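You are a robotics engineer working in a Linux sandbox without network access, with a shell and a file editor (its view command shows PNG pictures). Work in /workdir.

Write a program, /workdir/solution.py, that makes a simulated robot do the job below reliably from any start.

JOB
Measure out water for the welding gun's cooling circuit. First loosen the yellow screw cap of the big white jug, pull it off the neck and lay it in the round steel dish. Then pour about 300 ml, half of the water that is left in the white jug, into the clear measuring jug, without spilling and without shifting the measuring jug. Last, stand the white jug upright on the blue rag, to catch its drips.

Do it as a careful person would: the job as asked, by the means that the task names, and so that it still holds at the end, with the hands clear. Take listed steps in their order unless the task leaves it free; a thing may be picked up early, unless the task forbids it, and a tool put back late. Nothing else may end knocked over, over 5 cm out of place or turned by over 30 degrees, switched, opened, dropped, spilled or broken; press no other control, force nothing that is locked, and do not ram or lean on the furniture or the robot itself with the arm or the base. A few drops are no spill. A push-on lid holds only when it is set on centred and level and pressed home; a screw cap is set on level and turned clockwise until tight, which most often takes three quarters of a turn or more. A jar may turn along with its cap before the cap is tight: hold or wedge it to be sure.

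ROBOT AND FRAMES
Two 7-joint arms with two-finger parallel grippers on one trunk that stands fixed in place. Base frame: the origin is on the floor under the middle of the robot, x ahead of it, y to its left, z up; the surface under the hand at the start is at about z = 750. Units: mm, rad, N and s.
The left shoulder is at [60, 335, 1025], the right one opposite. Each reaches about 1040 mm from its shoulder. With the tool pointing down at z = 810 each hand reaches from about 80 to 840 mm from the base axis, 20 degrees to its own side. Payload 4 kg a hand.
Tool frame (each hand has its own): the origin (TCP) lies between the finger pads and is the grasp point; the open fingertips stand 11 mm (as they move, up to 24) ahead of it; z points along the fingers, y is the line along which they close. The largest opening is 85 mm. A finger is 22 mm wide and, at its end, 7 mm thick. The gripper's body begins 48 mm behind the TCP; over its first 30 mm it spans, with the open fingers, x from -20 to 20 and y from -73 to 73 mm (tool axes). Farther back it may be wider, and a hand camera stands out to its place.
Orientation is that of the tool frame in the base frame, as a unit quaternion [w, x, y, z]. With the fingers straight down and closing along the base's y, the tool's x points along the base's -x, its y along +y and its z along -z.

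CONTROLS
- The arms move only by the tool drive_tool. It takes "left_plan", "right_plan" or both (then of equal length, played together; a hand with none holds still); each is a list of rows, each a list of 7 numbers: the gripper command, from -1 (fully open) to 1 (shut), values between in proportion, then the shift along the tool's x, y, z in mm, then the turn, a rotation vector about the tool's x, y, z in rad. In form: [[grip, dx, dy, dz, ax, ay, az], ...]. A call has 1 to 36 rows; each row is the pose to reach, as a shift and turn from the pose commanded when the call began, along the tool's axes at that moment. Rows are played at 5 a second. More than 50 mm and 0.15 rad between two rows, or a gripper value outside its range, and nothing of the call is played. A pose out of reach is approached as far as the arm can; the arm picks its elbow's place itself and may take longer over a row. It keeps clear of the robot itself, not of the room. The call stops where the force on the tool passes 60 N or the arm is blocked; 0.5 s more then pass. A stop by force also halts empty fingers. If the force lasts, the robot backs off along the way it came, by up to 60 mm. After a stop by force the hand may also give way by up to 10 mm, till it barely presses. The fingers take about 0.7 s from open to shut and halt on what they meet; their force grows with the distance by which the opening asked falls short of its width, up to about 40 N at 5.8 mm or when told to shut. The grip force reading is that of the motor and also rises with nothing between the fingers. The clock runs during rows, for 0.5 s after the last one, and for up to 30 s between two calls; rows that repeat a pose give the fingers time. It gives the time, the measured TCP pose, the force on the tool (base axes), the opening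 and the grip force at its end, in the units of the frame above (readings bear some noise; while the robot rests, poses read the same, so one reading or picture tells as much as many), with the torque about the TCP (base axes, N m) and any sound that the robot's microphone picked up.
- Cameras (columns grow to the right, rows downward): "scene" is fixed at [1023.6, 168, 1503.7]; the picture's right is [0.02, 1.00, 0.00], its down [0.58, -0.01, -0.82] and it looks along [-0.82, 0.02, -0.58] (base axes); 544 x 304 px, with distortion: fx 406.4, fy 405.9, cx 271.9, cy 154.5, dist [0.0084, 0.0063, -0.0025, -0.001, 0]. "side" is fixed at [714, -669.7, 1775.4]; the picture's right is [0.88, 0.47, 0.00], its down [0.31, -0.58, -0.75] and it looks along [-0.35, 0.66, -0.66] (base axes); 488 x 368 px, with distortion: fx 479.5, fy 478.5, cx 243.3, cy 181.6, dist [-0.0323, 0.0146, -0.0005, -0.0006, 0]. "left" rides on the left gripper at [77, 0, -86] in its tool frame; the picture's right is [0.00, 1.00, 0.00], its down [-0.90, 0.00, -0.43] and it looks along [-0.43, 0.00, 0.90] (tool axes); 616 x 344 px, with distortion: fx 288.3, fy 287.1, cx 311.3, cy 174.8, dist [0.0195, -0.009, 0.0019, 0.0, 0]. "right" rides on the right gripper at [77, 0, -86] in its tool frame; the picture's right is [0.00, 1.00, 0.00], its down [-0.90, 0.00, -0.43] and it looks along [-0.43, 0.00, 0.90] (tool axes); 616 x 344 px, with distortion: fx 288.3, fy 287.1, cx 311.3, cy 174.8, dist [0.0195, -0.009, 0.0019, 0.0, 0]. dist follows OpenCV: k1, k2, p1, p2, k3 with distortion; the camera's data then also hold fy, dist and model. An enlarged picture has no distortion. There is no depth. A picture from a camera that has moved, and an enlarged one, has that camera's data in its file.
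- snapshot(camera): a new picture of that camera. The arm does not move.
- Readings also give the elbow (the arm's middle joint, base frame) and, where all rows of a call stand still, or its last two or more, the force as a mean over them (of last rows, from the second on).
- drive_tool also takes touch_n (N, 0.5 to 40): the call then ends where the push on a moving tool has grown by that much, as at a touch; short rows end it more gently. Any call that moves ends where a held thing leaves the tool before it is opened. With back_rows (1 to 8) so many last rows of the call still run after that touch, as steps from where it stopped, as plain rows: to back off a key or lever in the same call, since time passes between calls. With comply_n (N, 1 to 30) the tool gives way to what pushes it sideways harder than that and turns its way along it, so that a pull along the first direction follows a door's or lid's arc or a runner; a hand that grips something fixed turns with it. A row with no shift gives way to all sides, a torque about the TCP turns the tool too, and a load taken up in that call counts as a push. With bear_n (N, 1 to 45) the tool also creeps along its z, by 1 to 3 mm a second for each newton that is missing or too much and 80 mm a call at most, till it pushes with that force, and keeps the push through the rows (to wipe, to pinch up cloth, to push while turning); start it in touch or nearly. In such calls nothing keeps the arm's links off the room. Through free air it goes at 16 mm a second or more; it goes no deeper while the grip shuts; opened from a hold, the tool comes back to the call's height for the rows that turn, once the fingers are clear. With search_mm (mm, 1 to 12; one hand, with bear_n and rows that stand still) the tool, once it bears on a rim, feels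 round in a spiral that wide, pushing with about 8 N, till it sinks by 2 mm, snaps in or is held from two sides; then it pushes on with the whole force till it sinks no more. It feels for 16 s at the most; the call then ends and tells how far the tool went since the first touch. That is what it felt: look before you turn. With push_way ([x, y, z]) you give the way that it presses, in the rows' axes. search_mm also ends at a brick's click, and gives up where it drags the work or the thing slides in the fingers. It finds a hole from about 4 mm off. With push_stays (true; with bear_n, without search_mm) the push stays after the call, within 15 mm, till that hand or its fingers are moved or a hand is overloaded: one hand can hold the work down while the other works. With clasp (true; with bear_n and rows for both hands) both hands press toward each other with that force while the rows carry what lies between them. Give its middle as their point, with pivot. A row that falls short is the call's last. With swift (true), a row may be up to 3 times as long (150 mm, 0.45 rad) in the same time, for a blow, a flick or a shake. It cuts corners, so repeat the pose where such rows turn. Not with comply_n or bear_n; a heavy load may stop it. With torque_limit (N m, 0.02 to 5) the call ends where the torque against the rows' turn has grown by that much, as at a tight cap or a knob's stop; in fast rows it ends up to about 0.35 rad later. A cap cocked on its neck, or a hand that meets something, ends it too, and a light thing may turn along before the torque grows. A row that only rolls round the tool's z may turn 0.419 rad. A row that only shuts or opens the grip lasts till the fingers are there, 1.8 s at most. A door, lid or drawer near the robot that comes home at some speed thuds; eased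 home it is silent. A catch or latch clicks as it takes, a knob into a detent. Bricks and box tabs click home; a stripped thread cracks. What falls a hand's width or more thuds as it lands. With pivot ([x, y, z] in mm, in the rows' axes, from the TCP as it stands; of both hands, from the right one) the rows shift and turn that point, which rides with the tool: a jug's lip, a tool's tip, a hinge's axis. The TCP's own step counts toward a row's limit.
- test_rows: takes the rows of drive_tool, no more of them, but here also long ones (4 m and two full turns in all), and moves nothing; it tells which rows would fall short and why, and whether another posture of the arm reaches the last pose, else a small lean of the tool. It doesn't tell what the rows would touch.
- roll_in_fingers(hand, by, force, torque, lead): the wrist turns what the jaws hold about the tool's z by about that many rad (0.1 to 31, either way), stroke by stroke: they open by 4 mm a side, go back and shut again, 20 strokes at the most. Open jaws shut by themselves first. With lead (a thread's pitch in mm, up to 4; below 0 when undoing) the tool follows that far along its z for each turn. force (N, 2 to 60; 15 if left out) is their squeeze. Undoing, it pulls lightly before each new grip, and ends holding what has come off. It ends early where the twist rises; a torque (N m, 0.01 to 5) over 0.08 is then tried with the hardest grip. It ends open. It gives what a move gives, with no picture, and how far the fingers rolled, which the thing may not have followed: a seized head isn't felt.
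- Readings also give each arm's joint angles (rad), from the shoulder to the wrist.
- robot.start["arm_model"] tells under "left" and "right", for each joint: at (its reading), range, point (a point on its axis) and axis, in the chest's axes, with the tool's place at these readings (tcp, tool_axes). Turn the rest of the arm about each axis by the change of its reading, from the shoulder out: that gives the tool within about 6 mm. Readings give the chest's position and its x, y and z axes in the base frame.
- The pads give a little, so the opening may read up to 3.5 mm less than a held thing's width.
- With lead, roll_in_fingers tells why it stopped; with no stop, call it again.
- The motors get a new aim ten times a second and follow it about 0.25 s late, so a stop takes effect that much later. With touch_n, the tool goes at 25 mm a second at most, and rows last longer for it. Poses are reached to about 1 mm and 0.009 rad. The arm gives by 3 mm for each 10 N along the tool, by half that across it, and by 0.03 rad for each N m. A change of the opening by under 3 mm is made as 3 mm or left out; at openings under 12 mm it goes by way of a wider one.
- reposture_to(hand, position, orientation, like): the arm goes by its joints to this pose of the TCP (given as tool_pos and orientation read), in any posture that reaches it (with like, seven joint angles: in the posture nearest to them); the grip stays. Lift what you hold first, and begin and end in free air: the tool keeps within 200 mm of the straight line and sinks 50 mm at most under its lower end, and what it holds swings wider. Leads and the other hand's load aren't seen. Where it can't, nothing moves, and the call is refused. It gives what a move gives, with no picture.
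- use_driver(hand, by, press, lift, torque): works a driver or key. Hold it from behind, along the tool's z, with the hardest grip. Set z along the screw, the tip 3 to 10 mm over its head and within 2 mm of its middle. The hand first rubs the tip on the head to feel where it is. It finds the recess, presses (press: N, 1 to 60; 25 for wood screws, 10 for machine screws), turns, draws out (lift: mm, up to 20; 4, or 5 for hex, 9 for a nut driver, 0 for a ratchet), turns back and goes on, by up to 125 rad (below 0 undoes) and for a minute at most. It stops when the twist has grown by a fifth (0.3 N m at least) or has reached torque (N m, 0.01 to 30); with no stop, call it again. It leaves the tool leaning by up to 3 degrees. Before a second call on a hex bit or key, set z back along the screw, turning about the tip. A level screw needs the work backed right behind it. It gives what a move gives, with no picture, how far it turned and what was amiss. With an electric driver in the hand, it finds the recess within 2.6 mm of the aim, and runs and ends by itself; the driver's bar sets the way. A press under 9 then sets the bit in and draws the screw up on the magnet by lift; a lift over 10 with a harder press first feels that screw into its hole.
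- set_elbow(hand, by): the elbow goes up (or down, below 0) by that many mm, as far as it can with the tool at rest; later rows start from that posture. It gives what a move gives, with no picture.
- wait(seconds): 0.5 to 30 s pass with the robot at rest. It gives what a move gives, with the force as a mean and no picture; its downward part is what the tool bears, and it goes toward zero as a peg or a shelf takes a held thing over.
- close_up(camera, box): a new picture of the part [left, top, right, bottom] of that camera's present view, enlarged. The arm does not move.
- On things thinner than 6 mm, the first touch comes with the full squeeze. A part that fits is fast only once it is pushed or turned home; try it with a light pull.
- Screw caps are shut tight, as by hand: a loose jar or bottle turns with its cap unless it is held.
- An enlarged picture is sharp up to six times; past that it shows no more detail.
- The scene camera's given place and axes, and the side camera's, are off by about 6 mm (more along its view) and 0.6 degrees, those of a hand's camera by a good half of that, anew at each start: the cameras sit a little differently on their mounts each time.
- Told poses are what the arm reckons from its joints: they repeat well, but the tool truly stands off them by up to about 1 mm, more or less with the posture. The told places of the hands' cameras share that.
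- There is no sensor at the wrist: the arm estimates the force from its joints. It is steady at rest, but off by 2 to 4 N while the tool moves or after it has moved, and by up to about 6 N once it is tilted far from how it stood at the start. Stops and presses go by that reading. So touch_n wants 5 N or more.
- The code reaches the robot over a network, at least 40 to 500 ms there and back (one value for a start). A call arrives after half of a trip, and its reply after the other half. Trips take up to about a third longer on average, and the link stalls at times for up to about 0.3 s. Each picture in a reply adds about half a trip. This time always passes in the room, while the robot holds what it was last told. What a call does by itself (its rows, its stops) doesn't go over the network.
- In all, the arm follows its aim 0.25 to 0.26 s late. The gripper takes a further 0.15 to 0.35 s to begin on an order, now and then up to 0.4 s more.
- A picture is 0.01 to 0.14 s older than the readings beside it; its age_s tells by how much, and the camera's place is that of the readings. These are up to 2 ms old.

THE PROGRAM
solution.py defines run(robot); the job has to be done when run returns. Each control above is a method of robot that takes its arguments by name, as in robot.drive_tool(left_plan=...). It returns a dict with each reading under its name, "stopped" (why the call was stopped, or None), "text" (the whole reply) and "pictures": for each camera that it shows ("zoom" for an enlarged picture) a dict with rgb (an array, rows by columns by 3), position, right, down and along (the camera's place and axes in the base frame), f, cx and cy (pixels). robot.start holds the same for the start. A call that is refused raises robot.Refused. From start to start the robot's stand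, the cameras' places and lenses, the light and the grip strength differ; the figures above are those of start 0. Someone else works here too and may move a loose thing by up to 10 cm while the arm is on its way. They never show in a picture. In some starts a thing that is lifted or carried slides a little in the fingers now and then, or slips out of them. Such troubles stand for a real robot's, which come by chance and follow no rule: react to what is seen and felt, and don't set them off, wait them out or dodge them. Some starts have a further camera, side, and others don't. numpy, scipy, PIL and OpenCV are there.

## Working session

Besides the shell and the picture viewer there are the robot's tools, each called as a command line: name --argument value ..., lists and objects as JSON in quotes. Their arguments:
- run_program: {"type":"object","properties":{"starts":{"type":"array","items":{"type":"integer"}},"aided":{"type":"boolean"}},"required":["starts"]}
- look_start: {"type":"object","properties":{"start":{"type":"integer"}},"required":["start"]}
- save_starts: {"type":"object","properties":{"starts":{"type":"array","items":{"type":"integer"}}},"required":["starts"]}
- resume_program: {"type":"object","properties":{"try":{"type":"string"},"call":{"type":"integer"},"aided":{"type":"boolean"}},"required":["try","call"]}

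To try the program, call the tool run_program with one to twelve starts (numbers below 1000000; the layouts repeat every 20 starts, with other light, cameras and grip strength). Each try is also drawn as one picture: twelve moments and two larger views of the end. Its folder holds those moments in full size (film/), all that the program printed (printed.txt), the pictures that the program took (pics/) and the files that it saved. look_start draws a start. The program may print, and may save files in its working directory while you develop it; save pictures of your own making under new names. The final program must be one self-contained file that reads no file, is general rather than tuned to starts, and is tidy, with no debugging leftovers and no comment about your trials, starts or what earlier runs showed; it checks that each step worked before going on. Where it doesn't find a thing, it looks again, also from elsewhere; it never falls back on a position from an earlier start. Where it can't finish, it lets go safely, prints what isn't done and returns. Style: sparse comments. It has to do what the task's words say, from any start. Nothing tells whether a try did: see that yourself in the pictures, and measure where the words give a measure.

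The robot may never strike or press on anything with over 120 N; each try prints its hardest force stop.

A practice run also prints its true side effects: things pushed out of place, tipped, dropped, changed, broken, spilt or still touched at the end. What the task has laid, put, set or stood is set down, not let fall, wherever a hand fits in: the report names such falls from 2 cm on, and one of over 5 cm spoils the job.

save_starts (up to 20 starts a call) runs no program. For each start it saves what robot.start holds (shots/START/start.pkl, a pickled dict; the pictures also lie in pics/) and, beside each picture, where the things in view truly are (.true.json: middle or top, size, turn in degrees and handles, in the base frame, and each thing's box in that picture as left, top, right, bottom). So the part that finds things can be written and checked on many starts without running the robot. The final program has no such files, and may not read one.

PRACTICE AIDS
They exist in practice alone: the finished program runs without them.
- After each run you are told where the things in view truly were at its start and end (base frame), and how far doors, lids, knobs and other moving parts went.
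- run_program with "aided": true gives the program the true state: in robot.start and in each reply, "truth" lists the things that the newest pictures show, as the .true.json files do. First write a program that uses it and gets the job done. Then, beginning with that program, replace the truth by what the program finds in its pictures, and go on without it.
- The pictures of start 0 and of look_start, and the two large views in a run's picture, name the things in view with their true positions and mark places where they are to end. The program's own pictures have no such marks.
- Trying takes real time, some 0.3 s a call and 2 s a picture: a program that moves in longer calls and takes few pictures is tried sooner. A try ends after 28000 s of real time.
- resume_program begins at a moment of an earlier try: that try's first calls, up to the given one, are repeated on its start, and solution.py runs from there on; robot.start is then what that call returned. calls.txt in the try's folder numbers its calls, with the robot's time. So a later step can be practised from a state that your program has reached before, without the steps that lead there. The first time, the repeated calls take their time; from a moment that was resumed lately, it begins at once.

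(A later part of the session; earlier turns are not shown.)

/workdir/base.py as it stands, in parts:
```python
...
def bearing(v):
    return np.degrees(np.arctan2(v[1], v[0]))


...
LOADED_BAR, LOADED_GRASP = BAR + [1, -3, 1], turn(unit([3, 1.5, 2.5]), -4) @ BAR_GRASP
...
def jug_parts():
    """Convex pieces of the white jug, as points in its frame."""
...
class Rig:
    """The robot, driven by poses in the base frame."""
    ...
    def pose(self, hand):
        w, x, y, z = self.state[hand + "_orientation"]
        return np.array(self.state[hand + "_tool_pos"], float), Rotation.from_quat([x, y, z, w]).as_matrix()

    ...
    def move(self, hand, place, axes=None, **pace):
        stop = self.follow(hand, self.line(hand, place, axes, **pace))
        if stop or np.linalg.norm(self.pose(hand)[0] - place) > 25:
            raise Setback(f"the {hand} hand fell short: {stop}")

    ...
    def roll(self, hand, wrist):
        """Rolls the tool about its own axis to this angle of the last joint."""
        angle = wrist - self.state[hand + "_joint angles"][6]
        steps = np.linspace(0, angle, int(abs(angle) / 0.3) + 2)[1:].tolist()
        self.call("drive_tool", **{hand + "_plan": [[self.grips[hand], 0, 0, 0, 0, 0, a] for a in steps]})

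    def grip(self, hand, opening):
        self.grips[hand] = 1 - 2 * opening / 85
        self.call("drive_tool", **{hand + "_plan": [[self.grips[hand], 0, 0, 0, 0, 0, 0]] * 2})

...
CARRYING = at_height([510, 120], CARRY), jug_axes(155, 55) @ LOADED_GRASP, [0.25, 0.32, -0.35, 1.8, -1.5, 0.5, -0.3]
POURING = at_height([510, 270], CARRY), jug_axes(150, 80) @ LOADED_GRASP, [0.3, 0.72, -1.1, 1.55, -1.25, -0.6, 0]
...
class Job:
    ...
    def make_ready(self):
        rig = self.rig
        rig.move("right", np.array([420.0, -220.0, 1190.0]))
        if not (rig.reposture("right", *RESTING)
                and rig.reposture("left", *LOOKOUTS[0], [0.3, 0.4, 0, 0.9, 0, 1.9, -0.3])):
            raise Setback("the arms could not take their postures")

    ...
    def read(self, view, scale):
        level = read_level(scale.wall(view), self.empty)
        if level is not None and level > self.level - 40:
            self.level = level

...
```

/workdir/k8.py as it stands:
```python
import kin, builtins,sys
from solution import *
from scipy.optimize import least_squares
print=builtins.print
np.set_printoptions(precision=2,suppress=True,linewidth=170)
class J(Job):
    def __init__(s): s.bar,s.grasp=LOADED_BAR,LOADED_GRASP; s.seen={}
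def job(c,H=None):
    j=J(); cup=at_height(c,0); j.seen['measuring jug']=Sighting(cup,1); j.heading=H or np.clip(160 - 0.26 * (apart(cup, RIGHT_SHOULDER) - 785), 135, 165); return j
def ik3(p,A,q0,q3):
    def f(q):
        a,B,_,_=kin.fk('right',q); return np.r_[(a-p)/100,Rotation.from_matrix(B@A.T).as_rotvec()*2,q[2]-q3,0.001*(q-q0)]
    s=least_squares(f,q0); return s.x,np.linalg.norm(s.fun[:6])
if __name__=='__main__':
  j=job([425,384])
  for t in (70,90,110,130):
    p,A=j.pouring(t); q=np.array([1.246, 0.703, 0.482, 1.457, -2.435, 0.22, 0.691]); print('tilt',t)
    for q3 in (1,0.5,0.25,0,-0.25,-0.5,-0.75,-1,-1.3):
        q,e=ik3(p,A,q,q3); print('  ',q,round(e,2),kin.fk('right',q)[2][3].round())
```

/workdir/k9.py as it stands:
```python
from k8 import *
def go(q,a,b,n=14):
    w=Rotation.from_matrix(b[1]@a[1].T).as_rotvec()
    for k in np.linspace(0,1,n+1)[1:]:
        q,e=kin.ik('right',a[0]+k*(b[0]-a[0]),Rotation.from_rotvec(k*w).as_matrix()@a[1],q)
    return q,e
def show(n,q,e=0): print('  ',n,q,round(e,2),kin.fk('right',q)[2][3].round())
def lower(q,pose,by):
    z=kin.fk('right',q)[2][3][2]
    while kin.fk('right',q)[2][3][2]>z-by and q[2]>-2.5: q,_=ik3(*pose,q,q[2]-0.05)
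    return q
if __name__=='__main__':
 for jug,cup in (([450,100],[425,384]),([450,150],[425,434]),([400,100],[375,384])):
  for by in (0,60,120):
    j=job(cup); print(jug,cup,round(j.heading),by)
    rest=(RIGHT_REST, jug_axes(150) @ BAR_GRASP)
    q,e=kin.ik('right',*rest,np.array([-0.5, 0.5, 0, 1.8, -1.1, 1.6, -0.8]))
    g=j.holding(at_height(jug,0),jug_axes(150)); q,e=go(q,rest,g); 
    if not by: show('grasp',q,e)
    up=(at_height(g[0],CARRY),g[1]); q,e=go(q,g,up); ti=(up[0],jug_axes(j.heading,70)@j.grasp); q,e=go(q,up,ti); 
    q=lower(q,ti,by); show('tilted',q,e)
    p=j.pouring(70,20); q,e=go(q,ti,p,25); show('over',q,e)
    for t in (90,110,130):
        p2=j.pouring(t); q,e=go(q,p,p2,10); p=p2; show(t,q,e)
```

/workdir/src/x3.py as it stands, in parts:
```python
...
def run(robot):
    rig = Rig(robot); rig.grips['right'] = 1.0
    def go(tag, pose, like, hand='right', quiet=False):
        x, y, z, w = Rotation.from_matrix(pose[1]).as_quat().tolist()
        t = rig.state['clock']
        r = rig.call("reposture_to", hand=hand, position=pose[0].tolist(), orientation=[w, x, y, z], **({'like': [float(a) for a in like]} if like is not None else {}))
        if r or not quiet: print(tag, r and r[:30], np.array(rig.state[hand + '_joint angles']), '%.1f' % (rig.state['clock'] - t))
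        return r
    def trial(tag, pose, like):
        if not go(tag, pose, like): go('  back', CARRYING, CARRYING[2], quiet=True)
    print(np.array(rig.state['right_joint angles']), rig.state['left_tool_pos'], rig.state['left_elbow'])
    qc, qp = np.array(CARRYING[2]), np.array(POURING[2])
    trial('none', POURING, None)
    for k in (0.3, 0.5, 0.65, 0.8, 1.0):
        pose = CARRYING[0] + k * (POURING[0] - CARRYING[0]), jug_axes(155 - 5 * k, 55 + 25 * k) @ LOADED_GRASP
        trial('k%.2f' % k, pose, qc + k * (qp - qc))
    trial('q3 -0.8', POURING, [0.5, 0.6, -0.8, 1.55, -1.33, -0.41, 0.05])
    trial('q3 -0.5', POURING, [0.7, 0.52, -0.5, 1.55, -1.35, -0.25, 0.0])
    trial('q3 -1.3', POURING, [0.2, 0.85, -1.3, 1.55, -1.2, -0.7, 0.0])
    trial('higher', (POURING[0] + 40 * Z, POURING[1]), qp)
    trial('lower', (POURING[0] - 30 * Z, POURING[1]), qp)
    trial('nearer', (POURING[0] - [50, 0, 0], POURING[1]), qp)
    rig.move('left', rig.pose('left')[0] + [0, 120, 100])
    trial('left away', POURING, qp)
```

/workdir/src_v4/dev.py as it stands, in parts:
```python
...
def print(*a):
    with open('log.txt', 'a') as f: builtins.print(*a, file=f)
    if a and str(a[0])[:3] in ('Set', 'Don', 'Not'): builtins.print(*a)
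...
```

resume_program --try "034_start2028" --call 45 --aided true

```text
start 2028: the program ran to its end; ended at 165 s after 27 calls; force stops 0; side effects: water jug tipped; water jug is still touched; picture: runs/035_start2028/film.png
truly, at the start (base frame, mm): deionised water jug middle [400.0, 100.0, 884.0], turned -90.0 degrees; measuring jug middle [395.0, 380.0, 822.0], turned 0.0 degrees; shop rag middle [363.0, -142.0, 753.0], its own corners [[266.0, -48.0, 753.0], [267.0, -233.0, 753.0], [453.0, -233.0, 755.0], [453.0, -48.0, 753.0]], 100% lying open; lid middle [400.0, 100.0, 1010.0], turned -90.0 degrees; marker pen middle [518.0, -140.0, 759.0], turned -95.0 degrees; worn electrode cap middle [580.0, -35.0, 761.0], turned -90.0 degrees; worn electrode cap middle [580.0, -125.0, 761.0], turned -90.0 degrees; reinforcing bracket middle [560.0, 42.0, 775.0], turned -83.0 degrees; worn electrode cap middle [600.0, -80.0, 761.0], turned -90.0 degrees; reinforcing bracket middle [556.0, 114.0, 775.0], turned -88.0 degrees; blue bracket tray middle [560.0, 150.0, 759.0], turned -90.0 degrees; yellow toggle lever middle [876.0, 16.0, 993.0], turned to -0.1 degrees (shut 0.0, open 60.0)
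truly, at the end (base frame, mm): deionised water jug middle [494.0, 123.0, 1063.0], turned -23.0 degrees; measuring jug middle [395.0, 380.0, 822.0], turned 0.0 degrees; shop rag middle [363.0, -142.0, 753.0], its own corners [[266.0, -48.0, 753.0], [267.0, -233.0, 753.0], [453.0, -233.0, 755.0], [453.0, -48.0, 753.0]], 100% lying open; blue air valve middle [415.0, 805.0, 832.0], turned to 0.0 degrees (shut 0.0, open 90.0); lid middle [372.0, 578.0, 775.0], turned -94.0 degrees; parts dish middle [370.0, 580.0, 771.0], turned -90.0 degrees; reinforcing bracket middle [556.0, 114.0, 775.0], turned -88.0 degrees; reinforcing bracket middle [560.0, 186.0, 775.0], turned -96.0 degrees; reinforcing bracket middle [560.0, 42.0, 775.0], turned -83.0 degrees; blue bracket tray middle [560.0, 150.0, 759.0], turned -90.0 degrees; green cooling water valve middle [510.0, 805.0, 832.0], turned to 0.0 degrees (shut 0.0, open 90.0); reinforcing bracket middle [556.0, 258.0, 775.0], turned -86.0 degrees; yellow toggle lever middle [876.0, 16.0, 993.0], turned to -0.1 degrees (shut 0.0, open 60.0); worn electrode cap middle [580.0, -35.0, 761.0], turned -90.0 degrees; worn electrode cap middle [600.0, -80.0, 761.0], turned -90.0 degrees
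truly, parts that move: yellow toggle lever turns from 0 (shut) to 60 (open) degrees: -0.1 at the start, -0.1 to -0.1 on the way, -0.1 at the end; clamp switch turns from 0 (shut) to 60 (open) degrees: 0 at the start, 0 to 0 on the way, 0 at the end; blue reset button slides from 0 (shut) to 4 (open) mm: -0 at the start, -0 to -0 on the way, -0 at the end; green cooling water valve turns from 0 (shut) to 90 (open) degrees: 0 at the start, 0 to 0 on the way, 0 at the end; blue air valve turns from 0 (shut) to 90 (open) degrees: 0 at the start, 0 to 0 on the way, 0 at the end
[ 0.23  0.33 -0.35  1.8  -1.48  0.5  -0.29] [265.9, 547.6, 997.7] [-22.9, 536.0, 1382.1]
none None [ 1.09  0.46  0.23  1.58 -2.33  0.07  0.57] 4.8
k0.30 None [ 0.21  0.39 -0.6   1.75 -1.54  0.2  -0.14] 1.8
k0.50 None [ 0.19  0.47 -0.8   1.7  -1.29 -0.04 -0.28] 2.5
k0.65 refused: it found no way there [ 0.23  0.32 -0.35  1.8  -1.49  0.5  -0.28] 1.2
k0.80 refused: it found no way there [ 0.23  0.32 -0.35  1.8  -1.49  0.5  -0.28] 1.1
k1.00 refused: it found no way there [ 0.23  0.32 -0.35  1.8  -1.49  0.5  -0.28] 1.2
q3 -0.8 refused: it found no way there [ 0.23  0.32 -0.35  1.8  -1.49  0.5  -0.28] 1.1
q3 -0.5 refused: it found no way there [ 0.23  0.32 -0.35  1.8  -1.49  0.5  -0.28] 1.2
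q3 -1.3 refused: it found no way there [ 0.23  0.32 -0.35  1.8  -1.49  0.5  -0.28] 1.1
higher refused: it found no way there [ 0.23  0.32 -0.35  1.8  -1.49  0.5  -0.28] 1.2
lower refused: it found no way there [ 0.23  0.32 -0.35  1.8  -1.49  0.5  -0.28] 1.1
nearer refused: it found no way there [ 0.23  0.32 -0.35  1.8  -1.49  0.5  -0.28] 1.2
left away refused: it found no way there [ 0.23  0.32 -0.35  1.8  -1.49  0.5  -0.28] 1.1
```

```bash
cd /workdir; python3 - <<'E'
s=open('src/x3.py').read()
s=s.replace("rig = Rig(robot); rig.grips['right'] = 1.0","job = Job(robot); rig = job.rig; job.make_ready(); rig.move('left', np.array([300., 550., 1150.])); rig.move('right', *CARRYING[:2])")
s=s.replace("    rig.move('left', rig.pose('left')[0] + [0, 120, 100])\n    trial('left away', POURING, qp)\n","    rig.grip('right', 0); trial('shut', POURING, qp)\n")
open('src/x5.py','w').write(s)
E
cat base.py src/x5.py > solution.py; for r in 019* 020* 021* 023* 024* 025*; do :; done; for r in runs/019* runs/020* runs/021* runs/023* runs/024* runs/025*; do echo == $r; cat $r/printed.txt | cut -c1-170 | tail -14; done
```

```text
== runs/019_start4
[1.246, 0.703, 0.482, 1.457, -2.435, 0.22, 0.691] [153.0, -71.9, 1344.1] [-1.573, 0.623, -0.593, 1.621, -0.361, 1.461, -0.915] [52.9, 571.9, 1368.9]
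every row is in reach
['stopped', 'text', 'every row is in reach', 'truth', 'pictures']
== runs/020_start4
over 69.8 [0.65, 0.72, -0.35, 1.35, -1.95, 0.02, 0.34] [283.0, -168.0, 1343.0] None
108 107.9 [1.61, 0.86, 0.96, 1.52, -2.68, 0.29, 0.87] [54.0, -7.0, 1294.0] None
118 114.5 [1.64, 0.87, 0.92, 1.54, -3.04, 0.28, 1.31] [46.0, -5.0, 1292.0] None
["right hand out of reach, approached as far as the arm can: row 1 (row 1: the arm would meet the robot's body; short by 8.0 mm and 0.07 rad)", "right joints allow a turn
right hand would fall short: row 1 (row 1: the arm would meet the robot's body; short by 12.0 mm and 0.105 rad; another posture of the arm reaches the last pose)
over 70.0 [1.14, 0.71, 0.26, 1.33, -2.67, 0.0, 0.61] [180.0, -83.0, 1344.0] None
108 108.1 [1.64, 0.93, 0.86, 1.29, -2.0, -0.17, 0.08] [44.0, 10.0, 1272.0] None
128 128.2 [1.63, 0.97, 0.63, 1.21, -1.67, -0.52, 0.13] [46.0, 19.0, 1259.0] None
over 70.1 [0.95, 0.66, 0.13, 1.42, -1.77, 0.3, -0.03] [214.0, -123.0, 1357.0] None
108 107.9 [1.65, 0.8, 0.91, 1.61, -2.72, 0.37, 0.99] [45.0, -23.0, 1313.0] None
114 112.3 [1.65, 0.79, 0.84, 1.61, -2.98, 0.34, 1.33] [43.0, -27.0, 1316.0] None
["right hand out of reach, approached as far as the arm can: row 1 (row 1: the arm would meet the robot's body; short by 4.0 mm and 0.035 rad)", "right joints allow a tur
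right hand would fall short: row 1 (row 1: the arm would meet the robot's body; short by 8.0 mm and 0.07 rad; another posture of the arm reaches the last pose)
== runs/021_start4
== runs/023_start7
half 30.3 [0.38, 0.38, -0.37, 1.73, -1.64, 0.24, 0.05] [203.0, -278.0, 1417.0] None
[0.04, 0.5, -0.9, 1.72, -1.18, -0.01, -0.26] 32.6 [0.03, 0.51, -0.92, 1.72, -1.19, -0.02, -0.24] [260.0, -332.0, 1395.0] None
[0.41, 0.4, -0.37, 1.73, -1.5, 0.22, -0.09] 35.2 [0.5, 0.36, -0.22, 1.73, -1.63, 0.29, -0.0] [190.0, -265.0, 1420.0] None
[0.04, 0.5, -0.9, 1.72, -1.18, -0.01, -0.26] 37.9 [0.03, 0.51, -0.93, 1.72, -1.18, -0.02, -0.25] [261.0, -333.0, 1395.0] None
[0.6, 0.35, -0.1, 1.73, -1.65, 0.33, 0] 40.8 [0.58, 0.35, -0.1, 1.73, -1.65, 0.33, -0.01] [183.0, -256.0, 1420.0] None
[0, 0.58, -1.1, 1.72, -1.5, -0.15, 0.15] 44.0 [-0.03, 0.56, -1.04, 1.71, -1.57, -0.1, 0.19] [278.0, -344.0, 1385.0] None
[0.6, 0.35, -0.1, 1.73, -1.65, 0.33, 0] 47.3 [0.58, 0.35, -0.1, 1.73, -1.64, 0.34, -0.02] [183.0, -256.0, 1421.0] None
[0.04, 0.5, -0.9, 1.72, -1.18, -0.01, -0.26] 50.2 [0.05, 0.5, -0.9, 1.72, -1.26, -0.01, -0.18] [257.0, -329.0, 1397.0] None
30 51.2 [0.04, 0.5, -0.9, 1.72, -1.26, -0.01, -0.18] [257.0, -329.0, 1397.0] None
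-50 53.6 [-0.12, 0.71, -1.31, 1.71, -1.45, -0.31, 0.2] [326.0, -372.0, 1349.0] None
60 55.4 [0.03, 0.51, -0.93, 1.72, -1.52, -0.03, 0.09] [261.0, -332.0, 1394.0] None
-20 56.8 [-0.06, 0.59, -1.11, 1.72, -1.49, -0.15, 0.14] [289.0, -352.0, 1377.0] None
== runs/024_start7
half 147.2 [-0.04, 0.57, -1.07, 1.71, -1.56, -0.12, 0.18] [283.0, -347.0, 1381.0] None
[0.04, 0.5, -0.9, 1.72, -1.18, -0.01, -0.26] 149.6 [0.05, 0.49, -0.89, 1.72, -1.43, -0.01, -0.02] [255.0, -327.0, 1398.0] None
[0.41, 0.4, -0.37, 1.73, -1.5, 0.22, -0.09] 151.6 [0.37, 0.38, -0.4, 1.73, -1.59, 0.22, 0.0] [204.0, -280.0, 1417.0] None
[0.04, 0.5, -0.9, 1.72, -1.18, -0.01, -0.26] 154.0 [0.09, 0.47, -0.82, 1.71, -0.87, 0.03, -0.6] [247.0, -320.0, 1402.0] None
[0.6, 0.35, -0.1, 1.73, -1.65, 0.33, 0] the right arm could not change its posture: refused: it found no way there; nothing moved
[0, 0.58, -1.1, 1.72, -1.5, -0.15, 0.15] 159.1 [-0.05, 0.59, -1.11, 1.7, -1.64, -0.16, 0.28] [289.0, -350.0, 1378.0] None
[0.6, 0.35, -0.1, 1.73, -1.65, 0.33, 0] 162.5 [0.58, 0.35, -0.11, 1.72, -1.56, 0.31, -0.09] [183.0, -256.0, 1420.0] None
[0.04, 0.5, -0.9, 1.72, -1.18, -0.01, -0.26] 165.0 [0.21, 0.42, -0.64, 1.7, -1.21, 0.11, -0.32] [226.0, -302.0, 1410.0] None
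[0.2, 0.42, -0.65, 1.72, -1.57, 0.12, 0.05] 166.6 [0.35, 0.38, -0.43, 1.7, -1.39, 0.2, -0.19] [207.0, -282.0, 1416.0] None
== runs/025_start7
```

run_program --starts '[2028]' --aided true

```text
start 2028: the program ran to its end; ended at 117 s after 32 calls; force stops 0; side effects: none; picture: runs/036_start2028/film.png
truly, at the start (base frame, mm): deionised water jug middle [400.0, 100.0, 884.0], turned -90.0 degrees; measuring jug middle [395.0, 380.0, 822.0], turned 0.0 degrees; shop rag middle [363.0, -142.0, 753.0], its own corners [[266.0, -48.0, 753.0], [267.0, -233.0, 753.0], [453.0, -233.0, 755.0], [453.0, -48.0, 753.0]], 100% lying open; lid middle [400.0, 100.0, 1010.0], turned -90.0 degrees; marker pen middle [518.0, -140.0, 759.0], turned -95.0 degrees; worn electrode cap middle [580.0, -35.0, 761.0], turned -90.0 degrees; worn electrode cap middle [580.0, -125.0, 761.0], turned -90.0 degrees; reinforcing bracket middle [560.0, 42.0, 775.0], turned -83.0 degrees; worn electrode cap middle [600.0, -80.0, 761.0], turned -90.0 degrees; reinforcing bracket middle [556.0, 114.0, 775.0], turned -88.0 degrees; blue bracket tray middle [560.0, 150.0, 759.0], turned -90.0 degrees; yellow toggle lever middle [876.0, 16.0, 993.0], turned to -0.1 degrees (shut 0.0, open 60.0)
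truly, at the end (base frame, mm): deionised water jug middle [400.0, 100.0, 884.0], turned -90.0 degrees; measuring jug middle [395.0, 380.0, 822.0], turned 0.0 degrees; shop rag middle [363.0, -142.0, 753.0], its own corners [[266.0, -48.0, 753.0], [267.0, -233.0, 753.0], [453.0, -233.0, 755.0], [453.0, -48.0, 753.0]], 100% lying open; lid middle [400.0, 100.0, 1010.0], turned -90.0 degrees; reinforcing bracket middle [556.0, 114.0, 775.0], turned -88.0 degrees; reinforcing bracket middle [560.0, 186.0, 775.0], turned -96.0 degrees; reinforcing bracket middle [560.0, 42.0, 775.0], turned -83.0 degrees; blue bracket tray middle [560.0, 150.0, 759.0], turned -90.0 degrees; parts dish middle [370.0, 580.0, 771.0], turned -90.0 degrees; reinforcing bracket middle [556.0, 258.0, 775.0], turned -86.0 degrees; yellow toggle lever middle [876.0, 16.0, 993.0], turned to -0.1 degrees (shut 0.0, open 60.0); worn electrode cap middle [580.0, -35.0, 761.0], turned -90.0 degrees; blue air valve middle [415.0, 805.0, 832.0], turned to 0.0 degrees (shut 0.0, open 90.0); worn electrode cap middle [600.0, -80.0, 761.0], turned -90.0 degrees
truly, parts that move: yellow toggle lever turns from 0 (shut) to 60 (open) degrees: -0.1 at the start, -0.1 to -0.1 on the way, -0.1 at the end; clamp switch turns from 0 (shut) to 60 (open) degrees: 0 at the start, 0 to 0 on the way, 0 at the end; blue reset button slides from 0 (shut) to 4 (open) mm: -0 at the start, -0 to -0 on the way, -0 at the end; blue air valve turns from 0 (shut) to 90 (open) degrees: 0 at the start, 0 to 0 on the way, 0 at the end
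[ 0.24  0.32 -0.34  1.8  -1.49  0.5  -0.27] [301.4, 550.0, 1149.2] [68.0, 339.0, 1444.9]
none None [ 0.91  0.46 -0.04  1.58 -0.83 -0.07 -0.85] 2.7
k0.30 None [ 0.19  0.39 -0.63  1.75 -1.55  0.18 -0.11] 1.7
k0.50 None [ 0.14  0.5  -0.88  1.71 -1.26 -0.09 -0.28] 2.5
k0.65 None [ 0.21  0.54 -0.91  1.68 -1.25 -0.22 -0.23] 2.9
k0.80 None [ 0.28  0.58 -0.93  1.62 -1.28 -0.34 -0.14] 3.2
k1.00 None [ 0.34  0.69 -1.05  1.55 -1.26 -0.55 -0.01] 3.8
q3 -0.8 None [ 0.47  0.58 -0.76  1.56 -1.29 -0.39 -0.13] 3.3
q3 -0.5 None [ 0.54  0.54 -0.63  1.56 -1.28 -0.31 -0.2 ] 3.1
q3 -1.3 None [ 0.28  0.78 -1.21  1.55 -1.22 -0.67  0.05] 4.2
higher None [ 0.33  0.65 -1.07  1.48 -1.45 -0.54  0.18] 3.8
lower None [ 0.32  0.75 -1.08  1.61 -1.09 -0.6  -0.14] 4.0
nearer None [ 0.38  0.64 -1.07  1.65 -1.22 -0.64 -0.14] 4.0
shut None [ 0.34  0.69 -1.05  1.55 -1.25 -0.55 -0.02] 3.8
```

```bash
cd /workdir; cp base.py solution.py; cat > k18.py <<'E'
from k9 import *
c=[0.23,0.33,-0.35,1.8,-1.48,0.5,-0.29]
P=dict(A1=([0.38,0.37,-0.37,1.73,-1.64,0.23,0.05],[-0.03,0.56,-1.04,1.71,-1.56,-0.09,0.18]),
A2=([-0.03,0.55,-1.05,1.71,-1.47,-0.10,0.09],[0.39,0.37,-0.35,1.73,-1.63,0.24,0.03]),
A3=([-0.05,0.59,-1.11,1.7,-1.64,-0.16,0.28],[0.58,0.35,-0.11,1.72,-1.56,0.31,-0.09]),
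A4=(c,[1.09,0.46,0.23,1.58,-2.33,0.07,0.57]),A5=(c,[0.21,0.39,-0.6,1.75,-1.54,0.2,-0.14]),A6=(c,[0.19,0.47,-0.8,1.7,-1.29,-0.04,-0.28]),
A7=([1.10,0.45,0.23,1.58,-2.27,0.06,0.51],c),A8=([1.30,0.49,0.55,1.59,-1.87,0.19,0.01],c),
A9=([0.58,0.35,-0.11,1.72,-1.56,0.31,-0.09],[0.21,0.42,-0.64,1.7,-1.21,0.11,-0.32]),
A10=([0.37,0.38,-0.4,1.73,-1.59,0.22,0.0],[0.09,0.47,-0.82,1.71,-0.87,0.03,-0.6]),
A11=([0.09,0.47,-0.82,1.71,-0.87,0.03,-0.6],[-0.05,0.59,-1.11,1.7,-1.64,-0.16,0.28]),
R1=([0.09,0.47,-0.82,1.71,-0.87,0.03,-0.6],[0.58,0.35,-0.1,1.73,-1.65,0.33,0]),
R2a=([0.061,0.487,-0.874,1.721,0.775,-0.009,-2.229],[-0.03,0.56,-1.04,1.71,-1.56,-0.09,0.18]),
R2b=([0.061,0.487,-0.874,1.721,0.775,-0.009,-2.229],[0.39,0.37,-0.35,1.73,-1.63,0.24,0.03]),
R3=(c,[0.21,0.54,-0.91,1.68,-1.25,-0.22,-0.23]),R4=(c,[0.54,0.54,-0.63,1.56,-1.28,-0.31,-0.2]),
R5=([1.15,0.46,0.31,1.59,-2.2,0.1,0.42],[0.34,0.69,-1.05,1.55,-1.26,-0.55,-0.01]),
R6=([1.10,0.45,0.22,1.58,-2.48,0.06,0.72],c),R7=([1.1,0.45,0.22,1.58,-2.33,0.05,0.56],c),R8=([-0.33,0.71,-1.38,1.77,-2.19,-0.17,0.74],c),
r9=([0.58,0.35,-0.11,1.72,-1.56,0.31,-0.09],[0.04,0.5,-0.9,1.72,-1.18,-0.01,-0.26]))
pts=np.vstack(jug_parts())
def meas(a,b):
    a,b=np.array(a),np.array(b); ks=np.linspace(0,1,21); F=[kin.fk('right',a+k*(b-a)) for k in ks]
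    w=Rotation.from_matrix(F[-1][1]@F[0][1].T).as_rotvec()
    S=[Rotation.from_rotvec(k*w).as_matrix()@F[0][1] for k in ks]
    dev=max(np.degrees(Rotation.from_matrix(f[1]@s.T).magnitude()) for f,s in zip(F,S))
    ups=np.array([f[1][2] for f in F]); us=np.array([s[2] for s in S]); ang=lambda u,v: np.degrees(np.arccos(np.clip(u@v.T,-1,1)))
    up=ang(ups,us); 
    z=np.array([f[0][2] for f in F]); A=[f[1]@LOADED_GRASP.T for f in F]
    low=np.array([(f[0]+(pts-LOADED_BAR)@m.T)[:,2].min() for f,m in zip(F,A)]); t=np.degrees(np.arccos([m[2,2] for m in A]))
    return 'dev %.1f updev %.1f upnear %.1f | sink %.0f lowsink %.0f | tilt %.1f %.1f range %.1f..%.1f total %.1f'%(dev,np.diag(up).max(),up.min(1).max(),min(z[0],z[-1])-z.min(),min(low[0],low[-1])-low.min(),t[0],t[-1],t.min(),t.max(),up[0,-1])
if __name__=='__main__':
  for n,(a,b) in P.items(): print(n,meas(a,b))
E
python3 k18.py
```

```text
A1 dev 1.6 updev 1.5 upnear 1.5 | sink 17 lowsink 18 | tilt 70.7 70.1 range 70.1..70.7 total 0.6
A2 dev 2.0 updev 1.9 upnear 1.4 | sink 16 lowsink 16 | tilt 70.8 70.2 range 70.2..70.8 total 1.2
A3 dev 2.0 updev 1.9 upnear 1.6 | sink 29 lowsink 29 | tilt 70.0 70.5 range 70.0..71.0 total 0.8
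A4 dev 3.2 updev 3.0 upnear 3.0 | sink 0 lowsink 0 | tilt 54.2 80.2 range 54.2..80.2 total 25.9
A5 dev 0.3 updev 0.2 upnear 0.2 | sink 0 lowsink 0 | tilt 54.2 61.8 range 54.2..61.8 total 7.6
A6 dev 1.8 updev 1.7 upnear 1.7 | sink 10 lowsink 7 | tilt 54.2 67.2 range 54.2..67.2 total 13.0
A7 dev 2.9 updev 2.7 upnear 2.7 | sink 0 lowsink 0 | tilt 80.2 54.2 range 54.2..80.2 total 25.9
A8 dev 2.8 updev 2.7 upnear 1.7 | sink 21 lowsink 13 | tilt 80.2 54.2 range 54.2..80.2 total 25.9
A9 dev 1.5 updev 1.5 upnear 1.4 | sink 11 lowsink 12 | tilt 70.5 70.2 range 70.1..70.5 total 0.3
A10 dev 2.3 updev 2.3 upnear 2.3 | sink 13 lowsink 14 | tilt 69.9 70.3 range 69.6..70.3 total 0.4
A11 dev 1.8 updev 1.8 upnear 1.7 | sink 0 lowsink 0 | tilt 70.3 70.0 range 70.0..70.5 total 0.3
R1 dev 4.3 updev 4.3 upnear 3.9 | sink 29 lowsink 32 | tilt 70.3 70.5 range 69.7..70.5 total 0.8
R2a dev 2.7 updev 2.7 upnear 2.6 | sink 0 lowsink 0 | tilt 70.1 70.1 range 70.0..70.4 total 0.0
R2b dev 8.5 updev 8.4 upnear 8.2 | sink 44 lowsink 48 | tilt 70.1 70.2 range 69.4..71.1 total 0.4
R3 dev 2.8 updev 2.6 upnear 2.5 | sink 20 lowsink 14 | tilt 54.2 71.3 range 54.2..71.3 total 17.1
R4 dev 2.5 updev 2.3 upnear 2.2 | sink 12 lowsink 5 | tilt 54.2 79.8 range 54.2..79.8 total 25.6
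R5 dev 11.5 updev 11.2 upnear 10.9 | sink 90 lowsink 92 | tilt 80.4 79.9 range 79.9..81.3 total 0.8
R6 dev 4.2 updev 3.9 upnear 3.9 | sink 0 lowsink 0 | tilt 80.2 54.2 range 54.2..80.2 total 26.0
R7 dev 3.3 updev 3.1 upnear 3.1 | sink 0 lowsink 0 | tilt 79.6 54.2 range 54.2..79.6 total 25.4
R8 dev 4.2 updev 3.1 upnear 2.7 | sink 16 lowsink 15 | tilt 54.6 54.2 range 54.2..56.6 total 0.6
r9 dev 3.1 updev 3.1 upnear 2.5 | sink 26 lowsink 28 | tilt 70.5 70.1 range 70.0..70.5 total 1.3
```

```bash
cd /workdir; cat > k19.py <<'E'
from k18 import *
for n,(a,b) in P.items():
    a,b=np.array(a),np.array(b); ks=np.linspace(0,1,21); F=[kin.fk('right',a+k*(b-a)) for k in ks]
    ups=np.array([f[1][2] for f in F]); el=np.degrees(np.arcsin(ups))
    over=el.max(0)-np.maximum(el[0],el[-1]); under=np.minimum(el[0],el[-1])-el.min(0)
    J=np.array([(f[1]@LOADED_GRASP.T)[2] for f in F]); roll=np.degrees(np.arcsin(J[:,1]))
    ang=lambda u,v: np.degrees(np.arccos(np.clip(u@v,-1,1)))
    ex=max(ang(u,ups[0])+ang(u,ups[-1]) for u in ups)-ang(ups[0],ups[-1])
    w=Rotation.from_matrix(F[-1][1]@F[0][1].T).as_rotvec()
    D=np.array([np.degrees(Rotation.from_matrix(f[1]@(Rotation.from_rotvec(k*w).as_matrix()@F[0][1]).T).as_rotvec()) for k,f in zip(ks,F)])
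    p=np.array([f[0] for f in F]); off=np.linalg.norm(p-(p[0]+ks[:,None]*(p[-1]-p[0])),axis=1).max()
    print(n,'over',over.round(1),'under',under.round(1),'roll',roll[[0,10,20]].round(1),'ex %.1f'%ex,'D',D[10].round(1),'off %.0f'%off)
E
python3 k19.py
```

```text
A1 over [0.2 1.  0. ] under [0.  0.  1.5] roll [ 0.1  1.5 -0.1] ex 2.5 D [-1.4  0.6  0.4] off 19
A2 over [0.2 1.  0. ] under [0.  0.  1.4] roll [-0.8  1.6  0.3] ex 2.7 D [-1.7  0.8  0.6] off 21
A3 over [0.7 1.1 0. ] under [0.  0.  1.5] roll [0.8 2.9 1.4] ex 3.1 D [-1.9  0.3  0.4] off 33
A4 over [0.  0.  1.1] under [0. 0. 0.] roll [ 0.5 -2.6 -0.3] ex 0.6 D [ 2.6 -1.5 -1.2] off 29
A5 over [0. 0. 0.] under [0. 0. 0.] roll [ 0.5  0.1 -0.1] ex 0.0 D [ 0.  -0.3  0.1] off 2
A6 over [0. 0. 0.] under [0.  0.  1.8] roll [0.5 2.1 0.3] ex 0.4 D [-1.6  0.4  0.6] off 14
A7 over [0.  0.  0.8] under [0. 0. 0.] roll [-0.3 -2.3  0.5] ex 0.4 D [ 2.3 -1.4 -1.1] off 28
A8 over [0. 0. 0.] under [0.  0.  1.8] roll [0.  2.1 0.5] ex 0.3 D [-0.4  2.6 -1. ] off 35
A9 over [0.  1.2 0. ] under [0.  0.  1.4] roll [1.4 2.9 1.5] ex 2.7 D [-1.2  0.9  0.2] off 12
A10 over [0.  1.9 0. ] under [0.  0.  2.3] roll [0.9 3.2 0.9] ex 4.2 D [-1.9  1.3  0.4] off 15
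A11 over [0.  0.  1.7] under [0.  1.6 0. ] roll [ 0.9 -0.9  0.8] ex 3.3 D [ 1.4 -1.1 -0.4] off 9
R1 over [0.2 3.5 0. ] under [0.  0.  3.9] roll [0.9 4.8 0.2] ex 7.8 D [-3.5  2.5  0.6] off 31
R2a over [0.  0.  2.6] under [0.5 2.1 0. ] roll [-0.2 -2.8 -0.1] ex 5.3 D [ 2.4 -1.2  0.1] off 14
R2b over [2.1 6.8 0. ] under [0.  0.  8.2] roll [-0.2  8.3  0.3] ex 16.4 D [-7.5  3.6 -1.7] off 49
R3 over [0. 0. 0.] under [0.  0.  2.6] roll [0.5 2.9 0.2] ex 0.8 D [-2.5  0.4  1. ] off 21
R4 over [0. 0. 0.] under [0.  0.  2.1] roll [ 0.5  2.4 -0.5] ex 0.4 D [-2.3  0.1  1. ] off 18
R5 over [2.9 9.9 0. ] under [ 0.   0.  10.5] roll [-0.6 10.8 -0. ] ex 21.6 D [-10.3   4.4   2.8] off 95
R6 over [0.  0.  1.8] under [0. 0. 0.] roll [-0.8 -3.8  0.5] ex 1.0 D [ 3.1 -2.4 -1.5] off 34
R7 over [0.  0.  1.3] under [0. 0. 0.] roll [-0.2 -2.7  0.5] ex 0.6 D [ 2.5 -1.8 -1.3] off 30
R8 over [1.6 0.  1.8] under [0.  2.7 0. ] roll [ 0.  -1.8  0.5] ex 5.5 D [ 0.8 -2.8 -3. ] off 35
r9 over [0.1 2.2 0. ] under [0.  0.  2.4] roll [1.4 3.8 0.1] ex 4.8 D [-2.6  1.5  0.5] off 27
```

```bash
cd /workdir; cat > k20.py <<'E'
from k18 import *
def desc(q):
    p,R,P_,ax=kin.fk('right',q); A=R@LOADED_GRASP.T; W=p+(pts-LOADED_BAR)@A.T
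    return '%s H %.0f tilt %.0f roll %.0f low %.0f x %.0f..%.0f y %.0f..%.0f'%(p.round(),bearing(A[:,2]),np.degrees(np.arccos(A[2,2])),np.degrees(np.arcsin(A[2,1])),W[:,2].min(),W[:,0].min(),W[:,0].max(),W[:,1].min(),W[:,1].max())
if __name__=='__main__':
  for b in ([0.0,0.56,-1.04,1.72,-1.5,0,0.1],[0.1,0.56,-1.0,1.72,-1.3,0,-0.1],[0.15,0.56,-1.0,1.72,-1.0,0,-0.4],[0.2,0.55,-0.95,1.7,-1.2,0,-0.2]):
    print(b, kin.fk('right',np.array(b))[3][5], kin.fk('right',np.array(b))[2][3].round())
    for q6 in (0.4,0.2,0,-0.2,-0.4):
        q=np.array(b,float); q[5]=q6; print('  ',q6,desc(q))
E
python3 k20.py
```

```text
[0.0, 0.56, -1.04, 1.72, -1.5, 0, 0.1] [0.54 0.16 0.83] [ 279. -339. 1384.]
   0.4 [ 388.  236. 1201.] H -174 tilt 62 roll -14 low 986 x 275..536 y 180..334
   0.2 [ 440.  222. 1170.] H 174 tilt 64 roll -8 low 958 x 329..595 y 146..306
   0 [ 490.  197. 1143.] H 162 tilt 67 roll -2 low 939 x 381..648 y 93..281
   -0.2 [ 535.  161. 1121.] H 150 tilt 71 roll 3 low 923 x 428..692 y 33..241
   -0.4 [ 574.  116. 1104.] H 140 tilt 77 roll 7 low 915 x 471..726 y -31..193
[0.1, 0.56, -1.0, 1.72, -1.3, 0, -0.1] [0.35 0.3  0.89] [ 279. -316. 1384.]
   0.4 [ 340.  254. 1168.] H -171 tilt 60 roll -8 low 952 x 222..487 y 194..342
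   0.2 [ 398.  246. 1148.] H 177 tilt 64 roll -4 low 937 x 286..550 y 176..318
   0 [ 454.  226. 1132.] H 165 tilt 68 roll -1 low 929 x 346..612 y 129..304
   -0.2 [ 507.  196. 1121.] H 154 tilt 72 roll 2 low 926 x 403..667 y 75..276
   -0.4 [ 554.  157. 1115.] H 143 tilt 77 roll 3 low 929 x 456..710 y 15..236
[0.15, 0.56, -1.0, 1.72, -1.0, 0, -0.4] [0.05 0.41 0.91] [ 278. -306. 1384.]
   0.4 [ 303.  254. 1135.] H -171 tilt 58 roll -2 low 920 x 181..450 y 182..330
   0.2 [ 365.  255. 1131.] H 178 tilt 63 roll -1 low 921 x 253..514 y 189..316
   0 [ 426.  245. 1132.] H 168 tilt 68 roll -1 low 929 x 318..583 y 154..320
   -0.2 [ 484.  225. 1138.] H 158 tilt 72 roll -2 low 942 x 383..645 y 111..309
   -0.4 [ 536.  194. 1148.] H 148 tilt 77 roll -4 low 960 x 445..697 y 61..283
[0.2, 0.55, -0.95, 1.7, -1.2, 0, -0.2] [0.22 0.36 0.91] [ 273. -295. 1386.]
   0.4 [ 308.  271. 1155.] H -169 tilt 61 roll -6 low 940 x 189..457 y 206..354
   0.2 [ 368.  268. 1142.] H 179 tilt 65 roll -3 low 933 x 258..519 y 204..333
   0 [ 427.  254. 1133.] H 168 tilt 69 roll -1 low 932 x 322..586 y 162..327
   -0.2 [ 484.  228. 1129.] H 157 tilt 74 roll 0 low 937 x 384..645 y 112..307
   -0.4 [ 534.  193. 1130.] H 146 tilt 79 roll 1 low 948 x 441..694 y 56..274
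```

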